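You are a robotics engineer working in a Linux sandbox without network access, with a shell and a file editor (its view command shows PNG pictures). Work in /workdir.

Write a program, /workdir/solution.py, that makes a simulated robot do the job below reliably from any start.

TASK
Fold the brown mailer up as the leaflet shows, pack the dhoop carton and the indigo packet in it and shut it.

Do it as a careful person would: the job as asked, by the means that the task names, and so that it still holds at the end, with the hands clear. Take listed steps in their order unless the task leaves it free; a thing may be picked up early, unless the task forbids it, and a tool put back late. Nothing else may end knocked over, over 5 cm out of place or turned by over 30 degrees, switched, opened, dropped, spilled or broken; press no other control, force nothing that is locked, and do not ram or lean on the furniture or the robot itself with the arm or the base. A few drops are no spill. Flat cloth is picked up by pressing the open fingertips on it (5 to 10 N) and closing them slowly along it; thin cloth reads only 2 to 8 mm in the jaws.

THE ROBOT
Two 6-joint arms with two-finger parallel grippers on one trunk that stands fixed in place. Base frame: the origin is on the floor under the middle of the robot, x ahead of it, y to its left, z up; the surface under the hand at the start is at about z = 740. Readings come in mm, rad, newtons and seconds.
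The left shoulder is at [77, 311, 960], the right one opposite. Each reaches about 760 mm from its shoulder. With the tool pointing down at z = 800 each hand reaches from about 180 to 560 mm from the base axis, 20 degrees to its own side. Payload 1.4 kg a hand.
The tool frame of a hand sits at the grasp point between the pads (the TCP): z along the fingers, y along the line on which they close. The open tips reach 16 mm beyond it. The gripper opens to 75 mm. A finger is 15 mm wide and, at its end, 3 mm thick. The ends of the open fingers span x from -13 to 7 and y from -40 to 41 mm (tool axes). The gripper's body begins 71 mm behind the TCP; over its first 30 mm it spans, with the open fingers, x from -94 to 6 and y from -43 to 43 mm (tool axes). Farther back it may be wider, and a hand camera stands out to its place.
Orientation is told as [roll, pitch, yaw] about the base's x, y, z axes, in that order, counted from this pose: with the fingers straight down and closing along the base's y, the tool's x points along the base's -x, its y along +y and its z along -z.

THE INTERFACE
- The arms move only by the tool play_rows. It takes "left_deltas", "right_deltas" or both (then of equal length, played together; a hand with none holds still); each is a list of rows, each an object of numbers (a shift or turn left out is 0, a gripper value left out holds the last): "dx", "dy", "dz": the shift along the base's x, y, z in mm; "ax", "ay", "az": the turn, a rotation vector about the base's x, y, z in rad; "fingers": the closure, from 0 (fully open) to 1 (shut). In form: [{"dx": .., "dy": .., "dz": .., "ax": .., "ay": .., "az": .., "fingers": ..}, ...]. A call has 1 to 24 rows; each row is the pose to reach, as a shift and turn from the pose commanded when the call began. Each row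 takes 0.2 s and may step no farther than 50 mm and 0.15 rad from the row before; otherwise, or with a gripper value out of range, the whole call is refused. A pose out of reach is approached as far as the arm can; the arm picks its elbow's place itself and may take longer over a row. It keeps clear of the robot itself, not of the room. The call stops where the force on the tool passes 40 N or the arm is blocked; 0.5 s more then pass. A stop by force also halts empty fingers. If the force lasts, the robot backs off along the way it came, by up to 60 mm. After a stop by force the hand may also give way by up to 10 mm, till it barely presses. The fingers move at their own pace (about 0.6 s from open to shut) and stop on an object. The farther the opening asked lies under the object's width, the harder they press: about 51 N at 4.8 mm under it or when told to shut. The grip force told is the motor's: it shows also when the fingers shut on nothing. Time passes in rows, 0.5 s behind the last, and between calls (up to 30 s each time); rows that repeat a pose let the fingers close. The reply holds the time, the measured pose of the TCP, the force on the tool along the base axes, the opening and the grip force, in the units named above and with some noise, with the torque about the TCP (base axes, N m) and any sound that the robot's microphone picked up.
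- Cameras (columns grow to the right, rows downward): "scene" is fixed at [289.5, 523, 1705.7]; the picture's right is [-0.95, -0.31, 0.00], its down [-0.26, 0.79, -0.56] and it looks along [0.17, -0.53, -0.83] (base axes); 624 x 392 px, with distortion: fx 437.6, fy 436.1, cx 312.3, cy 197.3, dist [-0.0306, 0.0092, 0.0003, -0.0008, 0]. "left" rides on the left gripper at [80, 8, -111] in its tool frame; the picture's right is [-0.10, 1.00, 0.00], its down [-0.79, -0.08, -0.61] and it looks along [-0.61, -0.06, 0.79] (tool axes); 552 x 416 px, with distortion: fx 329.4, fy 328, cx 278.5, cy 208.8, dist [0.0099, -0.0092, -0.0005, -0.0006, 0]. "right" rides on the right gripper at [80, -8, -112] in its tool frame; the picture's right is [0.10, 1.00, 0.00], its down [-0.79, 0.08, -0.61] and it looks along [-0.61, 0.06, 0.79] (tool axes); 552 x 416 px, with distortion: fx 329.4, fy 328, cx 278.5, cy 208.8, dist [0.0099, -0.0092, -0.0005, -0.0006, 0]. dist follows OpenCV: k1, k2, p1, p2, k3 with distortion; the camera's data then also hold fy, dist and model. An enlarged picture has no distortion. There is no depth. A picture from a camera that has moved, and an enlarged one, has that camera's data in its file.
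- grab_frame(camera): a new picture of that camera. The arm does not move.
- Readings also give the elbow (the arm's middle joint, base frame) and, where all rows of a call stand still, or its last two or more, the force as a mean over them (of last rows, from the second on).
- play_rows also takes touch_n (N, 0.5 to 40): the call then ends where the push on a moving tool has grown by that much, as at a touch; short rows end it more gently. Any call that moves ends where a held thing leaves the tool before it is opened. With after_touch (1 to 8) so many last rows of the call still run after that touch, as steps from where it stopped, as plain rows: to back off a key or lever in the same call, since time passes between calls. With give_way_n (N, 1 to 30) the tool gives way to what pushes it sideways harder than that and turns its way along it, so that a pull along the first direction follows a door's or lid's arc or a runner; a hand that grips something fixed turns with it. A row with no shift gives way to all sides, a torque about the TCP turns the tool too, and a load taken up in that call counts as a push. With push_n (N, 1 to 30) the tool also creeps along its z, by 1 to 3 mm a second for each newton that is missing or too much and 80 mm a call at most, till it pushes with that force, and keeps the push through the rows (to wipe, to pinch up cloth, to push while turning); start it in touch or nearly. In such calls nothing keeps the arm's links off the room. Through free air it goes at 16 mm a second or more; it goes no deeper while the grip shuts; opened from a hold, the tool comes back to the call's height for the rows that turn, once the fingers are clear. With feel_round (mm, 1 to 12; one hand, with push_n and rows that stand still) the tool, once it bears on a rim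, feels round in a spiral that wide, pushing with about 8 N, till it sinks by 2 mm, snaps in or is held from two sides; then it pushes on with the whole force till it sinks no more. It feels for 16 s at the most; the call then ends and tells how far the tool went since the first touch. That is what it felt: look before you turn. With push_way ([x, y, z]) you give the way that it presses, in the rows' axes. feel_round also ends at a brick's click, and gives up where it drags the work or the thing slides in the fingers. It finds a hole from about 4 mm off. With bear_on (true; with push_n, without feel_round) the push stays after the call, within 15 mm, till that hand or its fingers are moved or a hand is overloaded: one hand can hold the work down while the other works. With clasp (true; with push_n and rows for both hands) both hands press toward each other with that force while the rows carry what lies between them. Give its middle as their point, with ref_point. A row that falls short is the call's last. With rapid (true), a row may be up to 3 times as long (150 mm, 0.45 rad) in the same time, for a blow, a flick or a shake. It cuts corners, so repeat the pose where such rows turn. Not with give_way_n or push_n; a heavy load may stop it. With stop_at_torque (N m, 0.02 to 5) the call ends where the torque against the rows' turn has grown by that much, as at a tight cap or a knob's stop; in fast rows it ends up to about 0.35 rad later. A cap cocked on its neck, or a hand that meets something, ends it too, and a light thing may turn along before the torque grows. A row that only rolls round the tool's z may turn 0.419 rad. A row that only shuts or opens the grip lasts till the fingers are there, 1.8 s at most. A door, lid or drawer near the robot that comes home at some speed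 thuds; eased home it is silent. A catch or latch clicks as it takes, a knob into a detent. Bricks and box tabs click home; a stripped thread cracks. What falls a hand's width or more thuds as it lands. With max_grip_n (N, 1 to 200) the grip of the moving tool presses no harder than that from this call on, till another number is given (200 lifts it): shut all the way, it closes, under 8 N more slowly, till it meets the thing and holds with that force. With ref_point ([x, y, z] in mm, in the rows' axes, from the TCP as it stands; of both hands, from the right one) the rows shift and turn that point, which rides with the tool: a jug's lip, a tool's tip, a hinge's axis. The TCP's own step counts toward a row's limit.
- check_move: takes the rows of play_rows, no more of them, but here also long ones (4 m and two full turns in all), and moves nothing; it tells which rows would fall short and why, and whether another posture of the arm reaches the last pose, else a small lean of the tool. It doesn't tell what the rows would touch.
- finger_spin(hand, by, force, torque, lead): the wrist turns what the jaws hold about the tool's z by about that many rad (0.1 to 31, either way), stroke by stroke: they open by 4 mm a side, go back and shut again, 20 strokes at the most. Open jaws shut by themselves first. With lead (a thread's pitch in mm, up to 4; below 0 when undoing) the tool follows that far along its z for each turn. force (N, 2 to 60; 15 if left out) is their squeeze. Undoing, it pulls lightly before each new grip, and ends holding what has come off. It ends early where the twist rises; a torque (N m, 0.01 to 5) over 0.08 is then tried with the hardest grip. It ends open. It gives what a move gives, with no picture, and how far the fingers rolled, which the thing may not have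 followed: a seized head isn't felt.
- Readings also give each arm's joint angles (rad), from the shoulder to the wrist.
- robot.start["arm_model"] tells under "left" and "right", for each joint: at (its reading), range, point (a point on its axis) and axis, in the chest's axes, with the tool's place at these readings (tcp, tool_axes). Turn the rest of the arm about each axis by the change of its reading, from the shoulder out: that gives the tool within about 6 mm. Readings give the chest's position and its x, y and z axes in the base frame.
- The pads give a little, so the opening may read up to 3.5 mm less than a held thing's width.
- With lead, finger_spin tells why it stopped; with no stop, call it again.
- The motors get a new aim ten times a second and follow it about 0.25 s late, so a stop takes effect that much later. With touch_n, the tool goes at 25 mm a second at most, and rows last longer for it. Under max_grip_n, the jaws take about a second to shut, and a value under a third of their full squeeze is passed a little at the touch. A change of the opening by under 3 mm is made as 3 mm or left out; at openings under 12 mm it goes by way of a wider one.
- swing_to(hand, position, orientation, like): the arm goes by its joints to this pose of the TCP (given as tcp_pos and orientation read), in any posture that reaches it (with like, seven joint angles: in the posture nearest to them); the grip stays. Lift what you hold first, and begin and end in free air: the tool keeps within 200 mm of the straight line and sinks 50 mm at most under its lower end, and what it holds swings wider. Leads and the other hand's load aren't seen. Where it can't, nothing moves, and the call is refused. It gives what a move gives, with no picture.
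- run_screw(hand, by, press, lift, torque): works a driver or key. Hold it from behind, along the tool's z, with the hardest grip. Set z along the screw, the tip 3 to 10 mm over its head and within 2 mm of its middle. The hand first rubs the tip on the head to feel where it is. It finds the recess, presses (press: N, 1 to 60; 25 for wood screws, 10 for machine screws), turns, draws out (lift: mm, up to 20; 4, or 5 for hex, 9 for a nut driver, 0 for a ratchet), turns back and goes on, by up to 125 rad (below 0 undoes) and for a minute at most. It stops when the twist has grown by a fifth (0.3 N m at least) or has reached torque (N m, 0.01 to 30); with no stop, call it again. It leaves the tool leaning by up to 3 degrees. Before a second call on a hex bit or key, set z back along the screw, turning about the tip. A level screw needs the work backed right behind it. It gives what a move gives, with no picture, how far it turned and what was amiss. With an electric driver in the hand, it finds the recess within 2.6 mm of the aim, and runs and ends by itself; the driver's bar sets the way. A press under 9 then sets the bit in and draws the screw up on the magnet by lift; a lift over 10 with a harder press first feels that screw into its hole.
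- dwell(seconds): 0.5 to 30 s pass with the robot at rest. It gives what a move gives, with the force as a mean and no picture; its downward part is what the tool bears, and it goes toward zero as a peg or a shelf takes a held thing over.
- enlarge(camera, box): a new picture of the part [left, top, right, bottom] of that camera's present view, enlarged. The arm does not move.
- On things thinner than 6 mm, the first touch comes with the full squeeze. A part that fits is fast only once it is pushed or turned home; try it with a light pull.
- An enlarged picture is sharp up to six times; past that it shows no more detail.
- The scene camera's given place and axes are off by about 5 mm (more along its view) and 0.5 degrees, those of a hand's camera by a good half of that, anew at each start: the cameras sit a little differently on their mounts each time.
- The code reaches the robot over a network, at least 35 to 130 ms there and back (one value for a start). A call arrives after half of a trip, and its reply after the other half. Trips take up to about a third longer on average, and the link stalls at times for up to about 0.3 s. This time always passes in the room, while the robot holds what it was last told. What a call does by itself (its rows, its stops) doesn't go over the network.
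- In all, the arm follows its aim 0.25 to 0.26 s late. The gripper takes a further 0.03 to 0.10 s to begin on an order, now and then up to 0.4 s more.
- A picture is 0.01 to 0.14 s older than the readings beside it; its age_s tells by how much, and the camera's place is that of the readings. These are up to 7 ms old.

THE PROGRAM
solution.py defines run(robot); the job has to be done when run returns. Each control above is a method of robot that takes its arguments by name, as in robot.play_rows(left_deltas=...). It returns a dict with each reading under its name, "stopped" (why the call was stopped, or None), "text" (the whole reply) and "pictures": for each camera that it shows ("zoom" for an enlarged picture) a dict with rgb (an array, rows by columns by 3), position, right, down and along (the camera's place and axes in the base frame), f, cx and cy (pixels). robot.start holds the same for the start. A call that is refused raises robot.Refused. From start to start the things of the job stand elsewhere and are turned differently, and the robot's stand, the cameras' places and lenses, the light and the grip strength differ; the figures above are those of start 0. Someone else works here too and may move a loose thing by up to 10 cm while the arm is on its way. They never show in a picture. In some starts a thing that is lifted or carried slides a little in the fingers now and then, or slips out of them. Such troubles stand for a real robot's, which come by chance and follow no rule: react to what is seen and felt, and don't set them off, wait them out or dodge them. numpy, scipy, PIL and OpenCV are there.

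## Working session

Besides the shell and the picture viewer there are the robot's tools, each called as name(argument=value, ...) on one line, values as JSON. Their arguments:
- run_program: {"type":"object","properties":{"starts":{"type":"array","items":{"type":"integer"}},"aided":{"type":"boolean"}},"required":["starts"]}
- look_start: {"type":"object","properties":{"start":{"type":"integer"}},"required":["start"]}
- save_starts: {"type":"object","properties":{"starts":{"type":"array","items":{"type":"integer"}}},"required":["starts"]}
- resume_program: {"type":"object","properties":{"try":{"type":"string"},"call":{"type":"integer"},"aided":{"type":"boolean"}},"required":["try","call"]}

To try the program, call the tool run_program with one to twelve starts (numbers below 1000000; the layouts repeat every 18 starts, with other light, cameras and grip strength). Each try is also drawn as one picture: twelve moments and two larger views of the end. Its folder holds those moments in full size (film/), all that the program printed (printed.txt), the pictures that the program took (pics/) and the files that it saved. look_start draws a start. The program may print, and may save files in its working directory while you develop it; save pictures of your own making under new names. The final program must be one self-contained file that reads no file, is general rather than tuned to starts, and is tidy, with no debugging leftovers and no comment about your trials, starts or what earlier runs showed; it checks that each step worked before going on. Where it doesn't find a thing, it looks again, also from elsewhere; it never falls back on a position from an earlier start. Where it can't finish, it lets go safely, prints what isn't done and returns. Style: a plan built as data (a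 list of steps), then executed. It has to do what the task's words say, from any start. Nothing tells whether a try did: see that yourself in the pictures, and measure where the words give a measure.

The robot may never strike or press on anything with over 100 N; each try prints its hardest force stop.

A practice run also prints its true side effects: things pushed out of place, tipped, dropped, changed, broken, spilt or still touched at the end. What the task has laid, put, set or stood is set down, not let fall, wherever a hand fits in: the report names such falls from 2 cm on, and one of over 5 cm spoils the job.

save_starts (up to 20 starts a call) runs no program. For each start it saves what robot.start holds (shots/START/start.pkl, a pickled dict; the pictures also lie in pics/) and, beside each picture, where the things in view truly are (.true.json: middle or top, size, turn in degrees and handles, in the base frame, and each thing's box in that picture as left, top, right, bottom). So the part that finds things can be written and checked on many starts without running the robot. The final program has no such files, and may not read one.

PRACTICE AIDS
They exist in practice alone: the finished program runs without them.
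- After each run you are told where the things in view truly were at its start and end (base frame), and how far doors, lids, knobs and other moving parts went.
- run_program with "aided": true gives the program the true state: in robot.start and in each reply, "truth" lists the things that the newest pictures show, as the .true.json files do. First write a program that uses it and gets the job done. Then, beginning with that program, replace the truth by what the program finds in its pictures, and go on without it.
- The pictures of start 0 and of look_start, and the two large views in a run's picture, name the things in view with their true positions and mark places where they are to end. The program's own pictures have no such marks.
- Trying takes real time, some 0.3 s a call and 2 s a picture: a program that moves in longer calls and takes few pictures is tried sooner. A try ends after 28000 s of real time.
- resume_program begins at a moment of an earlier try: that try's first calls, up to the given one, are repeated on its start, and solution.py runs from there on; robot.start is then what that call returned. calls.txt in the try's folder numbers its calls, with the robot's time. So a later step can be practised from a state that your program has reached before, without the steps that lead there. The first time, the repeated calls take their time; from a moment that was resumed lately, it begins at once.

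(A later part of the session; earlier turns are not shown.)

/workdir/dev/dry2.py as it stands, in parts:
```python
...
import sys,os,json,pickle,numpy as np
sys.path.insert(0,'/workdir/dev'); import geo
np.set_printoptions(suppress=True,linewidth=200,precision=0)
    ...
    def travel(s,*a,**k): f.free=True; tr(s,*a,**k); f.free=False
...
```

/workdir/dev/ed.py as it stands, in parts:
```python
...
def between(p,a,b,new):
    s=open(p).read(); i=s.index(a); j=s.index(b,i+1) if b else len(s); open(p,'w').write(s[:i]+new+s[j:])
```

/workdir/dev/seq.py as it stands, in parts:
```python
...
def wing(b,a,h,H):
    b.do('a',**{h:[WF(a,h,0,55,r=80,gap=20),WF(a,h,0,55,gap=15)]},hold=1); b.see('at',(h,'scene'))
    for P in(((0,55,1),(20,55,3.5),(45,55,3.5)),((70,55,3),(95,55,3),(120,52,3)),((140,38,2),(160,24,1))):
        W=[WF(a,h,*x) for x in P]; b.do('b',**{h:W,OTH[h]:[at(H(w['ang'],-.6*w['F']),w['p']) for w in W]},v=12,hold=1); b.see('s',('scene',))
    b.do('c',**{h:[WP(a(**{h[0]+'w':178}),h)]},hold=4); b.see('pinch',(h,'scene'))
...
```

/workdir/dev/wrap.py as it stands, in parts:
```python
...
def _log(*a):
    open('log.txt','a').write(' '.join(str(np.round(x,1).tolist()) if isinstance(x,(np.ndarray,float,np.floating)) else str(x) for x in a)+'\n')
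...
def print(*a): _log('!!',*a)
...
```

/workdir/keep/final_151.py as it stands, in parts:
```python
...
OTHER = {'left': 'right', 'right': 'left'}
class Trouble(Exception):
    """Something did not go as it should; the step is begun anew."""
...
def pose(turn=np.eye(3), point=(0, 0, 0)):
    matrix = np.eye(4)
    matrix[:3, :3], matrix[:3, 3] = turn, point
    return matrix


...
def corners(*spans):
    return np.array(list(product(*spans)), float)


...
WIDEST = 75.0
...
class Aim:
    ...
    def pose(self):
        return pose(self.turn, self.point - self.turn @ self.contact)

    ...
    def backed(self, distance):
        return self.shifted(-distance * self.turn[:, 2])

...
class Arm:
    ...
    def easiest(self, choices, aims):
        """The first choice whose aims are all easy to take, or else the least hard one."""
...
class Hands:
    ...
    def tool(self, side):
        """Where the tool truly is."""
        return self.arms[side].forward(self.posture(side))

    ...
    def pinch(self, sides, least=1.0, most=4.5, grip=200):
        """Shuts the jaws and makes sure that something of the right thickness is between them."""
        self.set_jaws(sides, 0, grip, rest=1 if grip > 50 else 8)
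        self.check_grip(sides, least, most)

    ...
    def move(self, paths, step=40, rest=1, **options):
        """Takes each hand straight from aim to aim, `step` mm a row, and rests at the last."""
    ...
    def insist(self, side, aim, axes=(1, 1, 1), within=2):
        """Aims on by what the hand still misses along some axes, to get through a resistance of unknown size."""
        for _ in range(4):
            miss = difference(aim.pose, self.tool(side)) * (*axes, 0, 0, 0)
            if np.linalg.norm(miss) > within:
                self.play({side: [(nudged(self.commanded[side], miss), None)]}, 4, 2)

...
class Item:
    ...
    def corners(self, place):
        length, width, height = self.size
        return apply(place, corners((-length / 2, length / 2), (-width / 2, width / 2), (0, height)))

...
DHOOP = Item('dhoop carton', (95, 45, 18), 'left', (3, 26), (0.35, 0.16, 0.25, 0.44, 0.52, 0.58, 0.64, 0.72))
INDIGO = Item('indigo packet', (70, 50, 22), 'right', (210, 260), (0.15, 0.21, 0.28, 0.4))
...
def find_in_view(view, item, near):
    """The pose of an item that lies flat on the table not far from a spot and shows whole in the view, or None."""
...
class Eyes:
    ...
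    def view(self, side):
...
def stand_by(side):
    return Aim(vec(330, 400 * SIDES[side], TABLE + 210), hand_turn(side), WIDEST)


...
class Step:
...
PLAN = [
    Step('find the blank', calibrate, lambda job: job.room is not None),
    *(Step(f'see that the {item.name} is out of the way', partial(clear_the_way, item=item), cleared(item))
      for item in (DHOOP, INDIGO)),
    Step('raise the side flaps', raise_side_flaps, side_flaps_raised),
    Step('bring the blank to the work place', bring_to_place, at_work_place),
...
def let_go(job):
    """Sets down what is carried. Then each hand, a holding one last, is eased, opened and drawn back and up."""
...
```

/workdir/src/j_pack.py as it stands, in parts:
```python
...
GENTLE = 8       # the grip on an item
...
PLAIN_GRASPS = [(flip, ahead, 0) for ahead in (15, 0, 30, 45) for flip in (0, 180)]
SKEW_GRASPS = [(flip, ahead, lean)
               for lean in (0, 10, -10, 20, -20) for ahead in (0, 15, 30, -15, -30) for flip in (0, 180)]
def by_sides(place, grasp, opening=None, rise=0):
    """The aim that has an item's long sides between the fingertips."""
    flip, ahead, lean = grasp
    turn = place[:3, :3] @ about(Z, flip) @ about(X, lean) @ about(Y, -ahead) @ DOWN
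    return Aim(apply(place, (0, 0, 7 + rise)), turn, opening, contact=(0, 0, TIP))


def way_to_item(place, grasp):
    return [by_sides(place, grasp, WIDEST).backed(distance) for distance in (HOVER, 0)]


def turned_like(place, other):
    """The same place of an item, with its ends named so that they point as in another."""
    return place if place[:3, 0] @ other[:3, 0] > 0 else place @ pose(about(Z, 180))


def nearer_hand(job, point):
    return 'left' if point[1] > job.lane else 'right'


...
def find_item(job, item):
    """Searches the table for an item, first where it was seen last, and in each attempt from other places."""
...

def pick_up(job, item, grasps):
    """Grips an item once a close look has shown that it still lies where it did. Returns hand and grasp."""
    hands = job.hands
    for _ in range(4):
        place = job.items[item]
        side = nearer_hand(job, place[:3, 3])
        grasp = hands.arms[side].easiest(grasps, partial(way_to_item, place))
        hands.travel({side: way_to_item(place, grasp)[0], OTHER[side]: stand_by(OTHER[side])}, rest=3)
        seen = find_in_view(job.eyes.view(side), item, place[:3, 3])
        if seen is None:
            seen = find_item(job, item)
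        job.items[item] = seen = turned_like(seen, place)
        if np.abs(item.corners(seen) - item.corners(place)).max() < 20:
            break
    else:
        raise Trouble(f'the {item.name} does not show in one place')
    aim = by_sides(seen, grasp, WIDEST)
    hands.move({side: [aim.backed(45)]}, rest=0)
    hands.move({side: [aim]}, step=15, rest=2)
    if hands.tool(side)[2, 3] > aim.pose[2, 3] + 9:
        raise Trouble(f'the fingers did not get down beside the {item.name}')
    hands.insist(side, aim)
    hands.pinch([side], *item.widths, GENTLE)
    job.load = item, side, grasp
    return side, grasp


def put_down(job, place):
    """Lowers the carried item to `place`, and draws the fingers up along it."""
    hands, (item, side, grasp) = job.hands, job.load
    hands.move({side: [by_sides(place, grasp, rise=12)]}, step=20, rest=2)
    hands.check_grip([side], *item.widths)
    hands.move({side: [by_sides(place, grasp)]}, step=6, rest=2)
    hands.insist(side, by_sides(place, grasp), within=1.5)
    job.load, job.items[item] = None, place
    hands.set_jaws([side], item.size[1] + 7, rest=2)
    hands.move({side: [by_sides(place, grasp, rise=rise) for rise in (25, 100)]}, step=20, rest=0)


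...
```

```bash
cd /workdir; python3 - <<'EOF'
import sys; sys.path.insert(0,'/workdir/dev')
from ed import *
p='/workdir/src/j_pack.py'
between(p,'def pick_up(','def put_down(','''def hover_over(job, item, grasps):
    """Takes a hand over an item, till a close look shows that it still lies where it did. Returns hand and grasp."""
    hands = job.hands
    for _ in range(4):
        place = job.items[item]
        side = nearer_hand(job, place[:3, 3])
        grasp = hands.arms[side].easiest(grasps, partial(way_to_item, place))
        hands.travel({side: way_to_item(place, grasp)[0], OTHER[side]: stand_by(OTHER[side])}, rest=3)
        seen = find_in_view(job.eyes.view(side), item, place[:3, 3])
        if seen is None:
            seen = find_item(job, item)
        job.items[item] = seen = turned_like(seen, place)
        if np.abs(item.corners(seen) - item.corners(place)).max() < 20:
            return side, grasp
    raise Trouble(f'the {item.name} does not show in one place')


def reach_round(job, item, side, grasp):
    """Lowers the open fingers beside an item."""
    hands, aim = job.hands, by_sides(job.items[item], grasp, WIDEST)
    hands.move({side: [aim.backed(45)]}, rest=0)
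    hands.move({side: [aim]}, step=15, rest=2)
    if hands.tool(side)[2, 3] > aim.pose[2, 3] + 9:
        raise Trouble(f'the fingers did not get down beside the {item.name}')
    hands.insist(side, aim)


def pick_up(job, item, grasps):
    """Grips an item by its middle. If that doesn't show between the fingers, the hand rises and aims anew."""
    side, grasp = hover_over(job, item, grasps)
    reach_round(job, item, side, grasp)
    place = job.items[item]
    seen = find_in_view(job.eyes.view(side), item, place[:3, 3])
    if seen is None or np.linalg.norm(seen[:3, 3] - place[:3, 3]) > 12:
        print(f'the {item.name} does not show squarely between the fingers')
        job.hands.move({side: way_to_item(place, grasp)[:1]}, step=20, rest=0)
        side, grasp = hover_over(job, item, grasps)
        reach_round(job, item, side, grasp)
    job.hands.pinch([side], *item.widths, GENTLE)
    job.load = item, side, grasp
    return side, grasp


''')
EOF
./b && OMP_NUM_THREADS=1 python3 dev/dry2.py 1 9 | cut -c1-200; awk 'length>120' src/*.py
cat > dev/x5.py <<'EOF'

# picks and puts back each item with several grasps; every second time the aim is off along the item
_hover0 = hover_over; _shift = [0]
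def hover_over(job, item, grasps):
    r = _hover0(job, item, grasps)
    job.items[item] = job.items[item] @ pose(point=_shift[0] * X); _shift[0] = 0
    return r
def _trial(job):
    for item in (DHOOP, INDIGO):
        find_item(job, item)
        for ahead, shift in ((15, 0), (0, 0), (30, 0), (15, 30), (15, -30)):
            grasps = [(0, ahead, 0), (180, ahead, 0)]; arm = job.hands.arms[nearer_hand(job, job.items[item][:3, 3])]
            if max(min(map(arm.room, way_to_item(job.items[item], g))) for g in grasps) < 3: grasps = PLAIN_GRASPS + SKEW_GRASPS
            _log('-- trial', item.name, ahead, shift); _shift[0] = shift
            try: pick_up(job, item, grasps); put_down(job, job.items[item])
            except Trouble as e: print(e); let_go(job)
    job.tried = True
PLAN[1:] = [Step('trial', _trial, lambda job: hasattr(job, 'tried'))]
EOF
./b +dev/x5.py
```

```text
--- 1: 303 calls 
  see that the dhoop carton is out of the way: [leaflet l 8] [put (180, 0, 10) [525. 270. 740.] 0]
  fold up the front wall: [lim lj4 1]
  pack the dhoop carton: [put (0, 15, 0) [385.   0. 743.] 0]
  pack the indigo packet: [put (0, 15, 0) [385.   0. 761.] 0]
--- 9: 315 calls 
  see that the dhoop carton is out of the way: [put (180, -15, 0) [360. 360. 740.] 0]
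  see that the indigo packet is out of the way: [put (0, -15, 0) [ 300. -345.  740.] 0]
  fold up the front wall: [lim lj4 1]
  pack the dhoop carton: [put (180, 15, 0) [385.   0. 743.] 0]
  pack the indigo packet: [put (0, 15, 0) [385.   0. 761.] 0]
```

```bash
cd /workdir && ls && ls keep && cat b && cat dev/x5.py && cat src/j_pack.py && diff keep/src_151/j_pack.py src/j_pack.py | head -150
```

```text
__pycache__
b
dev
ev
keep
lg
mk
pics
rep
rl
rl2
rl3
runs
short
short_log
shots
sm
sm2
sm3
solution.py
src
start0
final_133.py
final_147.py
final_151.py
src_133
src_146
src_147
src_151
#!/usr/bin/env python3
"""./b [final] [runs/0xx:step words[@call]] [key=value ...] [+dev/x.py]  builds solution.py"""
import sys,glob,pickle,os,zlib,base64
os.chdir('/workdir'); src=''.join(open(f).read() for f in sorted(glob.glob('src/[a-z]_*.py'))).rstrip()+'\n'; opt={}; state=replay=None; extra=''
for a in sys.argv[1:]:
    if a[0]=='+': extra+=open(a[1:]).read()
    elif '=' in a: k,v=a.split('=',1); opt[k]=int(v) if v.isdigit() else v
    elif ':' in a:
        a,_,at=a.partition('@'); d,n=a.split(':'); d=glob.glob(d+'*')[0]; state=[m for k,m in pickle.load(open(d+'/state.pkl','rb')).items() if n in k][0]; call=state['calls']
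        if at:
            ev=[]; f=open(d+'/events.pkl','rb')
            while f.peek(1): ev.append(pickle.load(f))
            ev=[e for e in ev if call<e[0]<=int(at)]; call=ev[-1][0]; replay=base64.b64encode(zlib.compress(pickle.dumps(ev))).decode()
        print('resume',d,call,state['name'])
import ast,collections  # dupcheck
_n=collections.Counter()
for n in ast.parse(src).body:
    if isinstance(n,(ast.FunctionDef,ast.ClassDef)): _n[n.name]+=1
    elif isinstance(n,ast.Assign): _n.update(x.id for t in n.targets for x in ast.walk(t) if isinstance(x,ast.Name))
assert max(_n.values())==1,[k for k,v in _n.items() if v>1]
if 'final' not in sys.argv: src+=f'OPT={opt!r}\nSTATE={state!r}\nREPLAY={replay!r}\n'+open('dev/wrap.py').read()+extra
open('solution.py','w').write(src)

# picks and puts back each item with several grasps; every second time the aim is off along the item
_hover0 = hover_over; _shift = [0]
def hover_over(job, item, grasps):
    r = _hover0(job, item, grasps)
    job.items[item] = job.items[item] @ pose(point=_shift[0] * X); _shift[0] = 0
    return r
def _trial(job):
    for item in (DHOOP, INDIGO):
        find_item(job, item)
        for ahead, shift in ((15, 0), (0, 0), (30, 0), (15, 30), (15, -30)):
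            grasps = [(0, ahead, 0), (180, ahead, 0)]; arm = job.hands.arms[nearer_hand(job, job.items[item][:3, 3])]
            if max(min(map(arm.room, way_to_item(job.items[item], g))) for g in grasps) < 3: grasps = PLAIN_GRASPS + SKEW_GRASPS
            _log('-- trial', item.name, ahead, shift); _shift[0] = shift
            try: pick_up(job, item, grasps); put_down(job, job.items[item])
            except Trouble as e: print(e); let_go(job)
    job.tried = True
PLAN[1:] = [Step('trial', _trial, lambda job: hasattr(job, 'tried'))]
# ---------------------------------------------------------------------------------------------------
# Steps: the things to be packed
# ---------------------------------------------------------------------------------------------------

GENTLE = 8       # the grip on an item
HOVER = 120      # the distance from which an item is looked at before and after it is handled
PLAIN_GRASPS = [(flip, ahead, 0) for ahead in (15, 0, 30, 45) for flip in (0, 180)]
SKEW_GRASPS = [(flip, ahead, lean)
               for lean in (0, 10, -10, 20, -20) for ahead in (0, 15, 30, -15, -30) for flip in (0, 180)]


def by_sides(place, grasp, opening=None, rise=0):
    """The aim that has an item's long sides between the fingertips."""
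    flip, ahead, lean = grasp
    turn = place[:3, :3] @ about(Z, flip) @ about(X, lean) @ about(Y, -ahead) @ DOWN
    return Aim(apply(place, (0, 0, 7 + rise)), turn, opening, contact=(0, 0, TIP))


def way_to_item(place, grasp):
    return [by_sides(place, grasp, WIDEST).backed(distance) for distance in (HOVER, 0)]


def turned_like(place, other):
    """The same place of an item, with its ends named so that they point as in another."""
    return place if place[:3, 0] @ other[:3, 0] > 0 else place @ pose(about(Z, 180))


def nearer_hand(job, point):
    return 'left' if point[1] > job.lane else 'right'


def easy_to_pack(job, place):
    arm = job.hands.arms[nearer_hand(job, place[:3, 3])]
    return any(min(map(arm.room, way_to_item(place, grasp))) > 4 for grasp in PLAIN_GRASPS)


def clearance(job, points):
    """How far some points stay from where the blank and the hands on it will be during the folding."""
    box, place = job.box, placed(job, 340)
    body, flaps, hands = (-128, 295, 148), (-64, 64, 236), (-50, 75, 275)       # least u, greatest u, greatest |v|
    zones = [(box, hands), (place, hands), (place.but(x=place['x'] + 45), hands)]
    zones += product(way_between(box, place), (body, flaps))
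    gaps = []
    for shape, (near, far, wide) in zones:
        u, v, _ = apply(np.linalg.inv(shape.ground), points).T
        gaps.append(np.max([near - u, u - far, np.abs(v) - wide], axis=0).min(axis=0))
    return np.min(gaps, axis=0)


def look_at(job, spot):
    """A view of a spot on the table, from a camera that is clear of the shelf under the shoulders."""
    side, spot = nearer_hand(job, spot), vec(max(spot[0], SHELF_FRONT + 60), *spot[1:])
    aims = [lookout(side, spot, *choice)
            for choice in product((380, 310), (10, 30, -10, -30), (10, 25, -10), (0, -50, 50))]
    aims = [replace(aim, contact=aim.contact + 40 * X) for aim in aims]
    aims = [aim for aim in aims if apply(aim.pose, CAMERA)[0] > SHELF_FRONT + 25]
    job.hands.travel({side: job.hands.arms[side].easiest(aims, lambda aim: [aim]), OTHER[side]: stand_by(OTHER[side])})
    return job.eyes.view(side)


def spots_on(side, outward=0):
    return [vec(x, (y + outward) * SIDES[side], TABLE) for y in (300, 120) for x in (450, 520, 380, 590, 310, 240)]


def look_for(job, item, spot):
    """The pose of an item near a spot, or None. Where only a part of it shows, the camera is turned on that."""
    for _ in range(3):
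        view = look_at(job, spot)
        place = find_in_view(view, item, spot)
        if place is not None or (spot := glimpse(view, item, spot)) is None:
            break
    return place


def find_item(job, item):
    """Searches the table for an item, first where it was seen last, and in each attempt from other places."""
    last = [job.items[item][:3, 3]] if item in job.items else []
    for spot in last + spots_on(item.side, 40 * job.attempt) + spots_on(OTHER[item.side], 40 * job.attempt):
        place = look_for(job, item, spot)
        if place is not None:
            job.items[item] = place
            return place
    raise Trouble(f'the {item.name} is not to be seen')


def hover_over(job, item, grasps):
    """Takes a hand over an item, till a close look shows that it still lies where it did. Returns hand and grasp."""
    hands = job.hands
    for _ in range(4):
        place = job.items[item]
        side = nearer_hand(job, place[:3, 3])
        grasp = hands.arms[side].easiest(grasps, partial(way_to_item, place))
        hands.travel({side: way_to_item(place, grasp)[0], OTHER[side]: stand_by(OTHER[side])}, rest=3)
        seen = find_in_view(job.eyes.view(side), item, place[:3, 3])
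        if seen is None:
            seen = find_item(job, item)
        job.items[item] = seen = turned_like(seen, place)
        if np.abs(item.corners(seen) - item.corners(place)).max() < 20:
            return side, grasp
    raise Trouble(f'the {item.name} does not show in one place')


def reach_round(job, item, side, grasp):
    """Lowers the open fingers beside an item."""
    hands, aim = job.hands, by_sides(job.items[item], grasp, WIDEST)
    hands.move({side: [aim.backed(45)]}, rest=0)
    hands.move({side: [aim]}, step=15, rest=2)
    if hands.tool(side)[2, 3] > aim.pose[2, 3] + 9:
        raise Trouble(f'the fingers did not get down beside the {item.name}')
    hands.insist(side, aim)


def pick_up(job, item, grasps):
    """Grips an item by its middle. If that doesn't show between the fingers, the hand rises and aims anew."""
    side, grasp = hover_over(job, item, grasps)
    reach_round(job, item, side, grasp)
    place = job.items[item]
    seen = find_in_view(job.eyes.view(side), item, place[:3, 3])
    if seen is None or np.linalg.norm(seen[:3, 3] - place[:3, 3]) > 12:
        print(f'the {item.name} does not show squarely between the fingers')
        job.hands.move({side: way_to_item(place, grasp)[:1]}, step=20, rest=0)
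        side, grasp = hover_over(job, item, grasps)
        reach_round(job, item, side, grasp)
    job.hands.pinch([side], *item.widths, GENTLE)
    job.load = item, side, grasp
    return side, grasp


def put_down(job, place):
    """Lowers the carried item to `place`, and draws the fingers up along it."""
    hands, (item, side, grasp) = job.hands, job.load
    hands.move({side: [by_sides(place, grasp, rise=12)]}, step=20, rest=2)
    hands.check_grip([side], *item.widths)
    hands.move({side: [by_sides(place, grasp)]}, step=6, rest=2)
    hands.insist(side, by_sides(place, grasp), within=1.5)
    job.load, job.items[item] = None, place
    hands.set_jaws([side], item.size[1] + 7, rest=2)
    hands.move({side: [by_sides(place, grasp, rise=rise) for rise in (25, 100)]}, step=20, rest=0)


def put_back(job):
    """Returns an item that is still in the hand to where it was taken from."""
    if job.load and job.hands.opening(job.load[1]) > job.load[0].widths[0]:
        item, side, grasp = job.load
        here = job.hands.here(side)
        job.hands.move({side: [here.shifted((TABLE + 125 - here.point[2]) * Z)]}, step=20, rest=0)
        job.hands.travel({side: by_sides(job.items[item], grasp, rise=100)})
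        put_down(job, job.items[item])
    job.load = None


def free_places(job, item, side):
    """Places for an item on the bare table: first those out of the way, the nearest of them ahead."""
    here, grown = job.items[item], replace(item, size=np.add(item.size, 36))
    places = [pose(about(Z, turn) @ here[:3, :3], (x, job.lane + SIDES[side] * y, TABLE))
              for turn, x, y in product((0, 30, -30, 60, -60), range(300, 600, 15), range(180, 480, 15))]
    bare = np.zeros((len(places), 49))
    for spot in spots_on(side)[:3]:
        view = look_at(job, spot)
        points = np.array([grown.footprint(place) for place in places])
        bare += sample(bare_table(view), view.project(points.reshape(-1, 3))[0].reshape(-1, 49, 2))
    footprints = np.array([item.footprint(place) for place in places])
    x = footprints[..., 0]
    usable = (bare.min(axis=1) > 0.5) & (x.min(axis=1) > job.room[0] + 20) & (x.max(axis=1) < job.room[1] + 10)
    distances = np.abs(footprints - item.footprint(here)).max(axis=(1, 2))
    merits = np.minimum(clearance(job, footprints), 20) - 0.03 * distances
    return [places[index] for index in np.argsort(-merits) if usable[index] and merits[index] > -10]


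def set_aside(job, item):
    """Moves an item to a better place, if it is in the way or hard to take and there is one."""
    hands, here = job.hands, find_item(job, item)
    if easy_to_pack(job, here) and clearance(job, item.footprint(here)) > 0:
        return
    places = free_places(job, item, nearer_hand(job, here[:3, 3]))
    if not places:
        return
    side, grasp = pick_up(job, item, PLAIN_GRASPS + SKEW_GRASPS)
    here = job.items[item]
    places = [turned_like(place, here) for place in places]
    place = next((place for place in places
                  if hands.arms[side].room(by_sides(place, grasp)) > 4 and easy_to_pack(job, place)), here)
    hands.move({side: [by_sides(each, grasp, rise=22) for each in (here, place)]}, step=25, rest=0)
    put_down(job, place)
    find_item(job, item)


def clear_the_way(job, item):
    set_aside(job, item)
    job.cleared.add(item)


def lay_in(job, item):
    """Lays an item crosswise into the middle of the mailer, on top of what is there."""
    hands, level = job.hands, 2 * HALF_CARD + sum(each.size[2] for each in job.packed)
    if not easy_to_pack(job, find_item(job, item)):
        set_aside(job, item)
    side, grasp = pick_up(job, item, PLAIN_GRASPS)
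    sign, other = SIDES[side], OTHER[side]

    def place():
        return job.box.ground @ pose(about(Z, grasp[0] - 90 * sign), level * Z)

    def carried(v, height):
        return by_sides(place(), grasp, rise=height - level).shifted(sign * v * job.box.ground[:3, 1])

    hands.move({side: [by_sides(job.items[item], grasp, rise=40)]}, step=20, rest=0)
    hands.check_grip([side], *item.widths)
    hands.travel({side: carried(225, 40), other: lookout(other, apply(job.box.ground, (10, 0, 30)))})
    job.look(sides=[other])
    hands.check_grip([side], *item.widths)
    hands.move({side: [carried(205, 86), carried(0, 86)], other: [stand_by(other)] * 2}, step=30, rest=2)
    hands.check_grip([side], *item.widths)
    hands.insist(side, carried(0, 86), (1, 1, 0), within=2.5)
    put_down(job, place())


def lies_inside(job, item):
    """Looks into the mailer from one place after another, till an item shows there."""
    job.look_over()
    for ahead, side in product((-10, 15), SIDES):
        job.hands.travel({side: lookout(side, apply(job.box.ground, (0, 0, 30)), 320, 15, ahead),
                          OTHER[side]: stand_by(OTHER[side])})
        if share_inside(job.eyes.view(side), item, job.box) > 0.25:
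            return True
    return False


def pack(job, item):
    if not (job.attempt and lies_inside(job, item)):
        lay_in(job, item)
        if not lies_inside(job, item):
            raise Trouble(f'the {item.name} is not in the mailer')
    job.packed.append(item)


86,87c86,87
< def pick_up(job, item, grasps):
<     """Grips an item once a close look has shown that it still lies where it did. Returns hand and grasp."""
---
> def hover_over(job, item, grasps):
>     """Takes a hand over an item, till a close look shows that it still lies where it did. Returns hand and grasp."""
99,102c99,105
<             break
<     else:
<         raise Trouble(f'the {item.name} does not show in one place')
<     aim = by_sides(seen, grasp, WIDEST)
---
>             return side, grasp
>     raise Trouble(f'the {item.name} does not show in one place')
> 
> 
> def reach_round(job, item, side, grasp):
>     """Lowers the open fingers beside an item."""
>     hands, aim = job.hands, by_sides(job.items[item], grasp, WIDEST)
108c111,124
<     hands.pinch([side], *item.widths, GENTLE)
---
> 
> 
> def pick_up(job, item, grasps):
>     """Grips an item by its middle. If that doesn't show between the fingers, the hand rises and aims anew."""
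>     side, grasp = hover_over(job, item, grasps)
>     reach_round(job, item, side, grasp)
>     place = job.items[item]
>     seen = find_in_view(job.eyes.view(side), item, place[:3, 3])
>     if seen is None or np.linalg.norm(seen[:3, 3] - place[:3, 3]) > 12:
>         print(f'the {item.name} does not show squarely between the fingers')
>         job.hands.move({side: way_to_item(place, grasp)[:1]}, step=20, rest=0)
>         side, grasp = hover_over(job, item, grasps)
>         reach_round(job, item, side, grasp)
>     job.hands.pinch([side], *item.widths, GENTLE)
```

```bash
cd /workdir; wc -l src/*.py solution.py keep/final_151.py
```

```text
   185 src/a_geometry.py
   353 src/b_arms.py
   269 src/c_vision.py
    69 src/d_calibration.py
   104 src/e_items.py
   145 src/f_job.py
    65 src/g_survey.py
   215 src/h_walls.py
   193 src/i_sides.py
   236 src/j_pack.py
   299 src/k_lid.py
   112 src/z_plan.py
  2408 solution.py
  2229 keep/final_151.py
  6882 total
```

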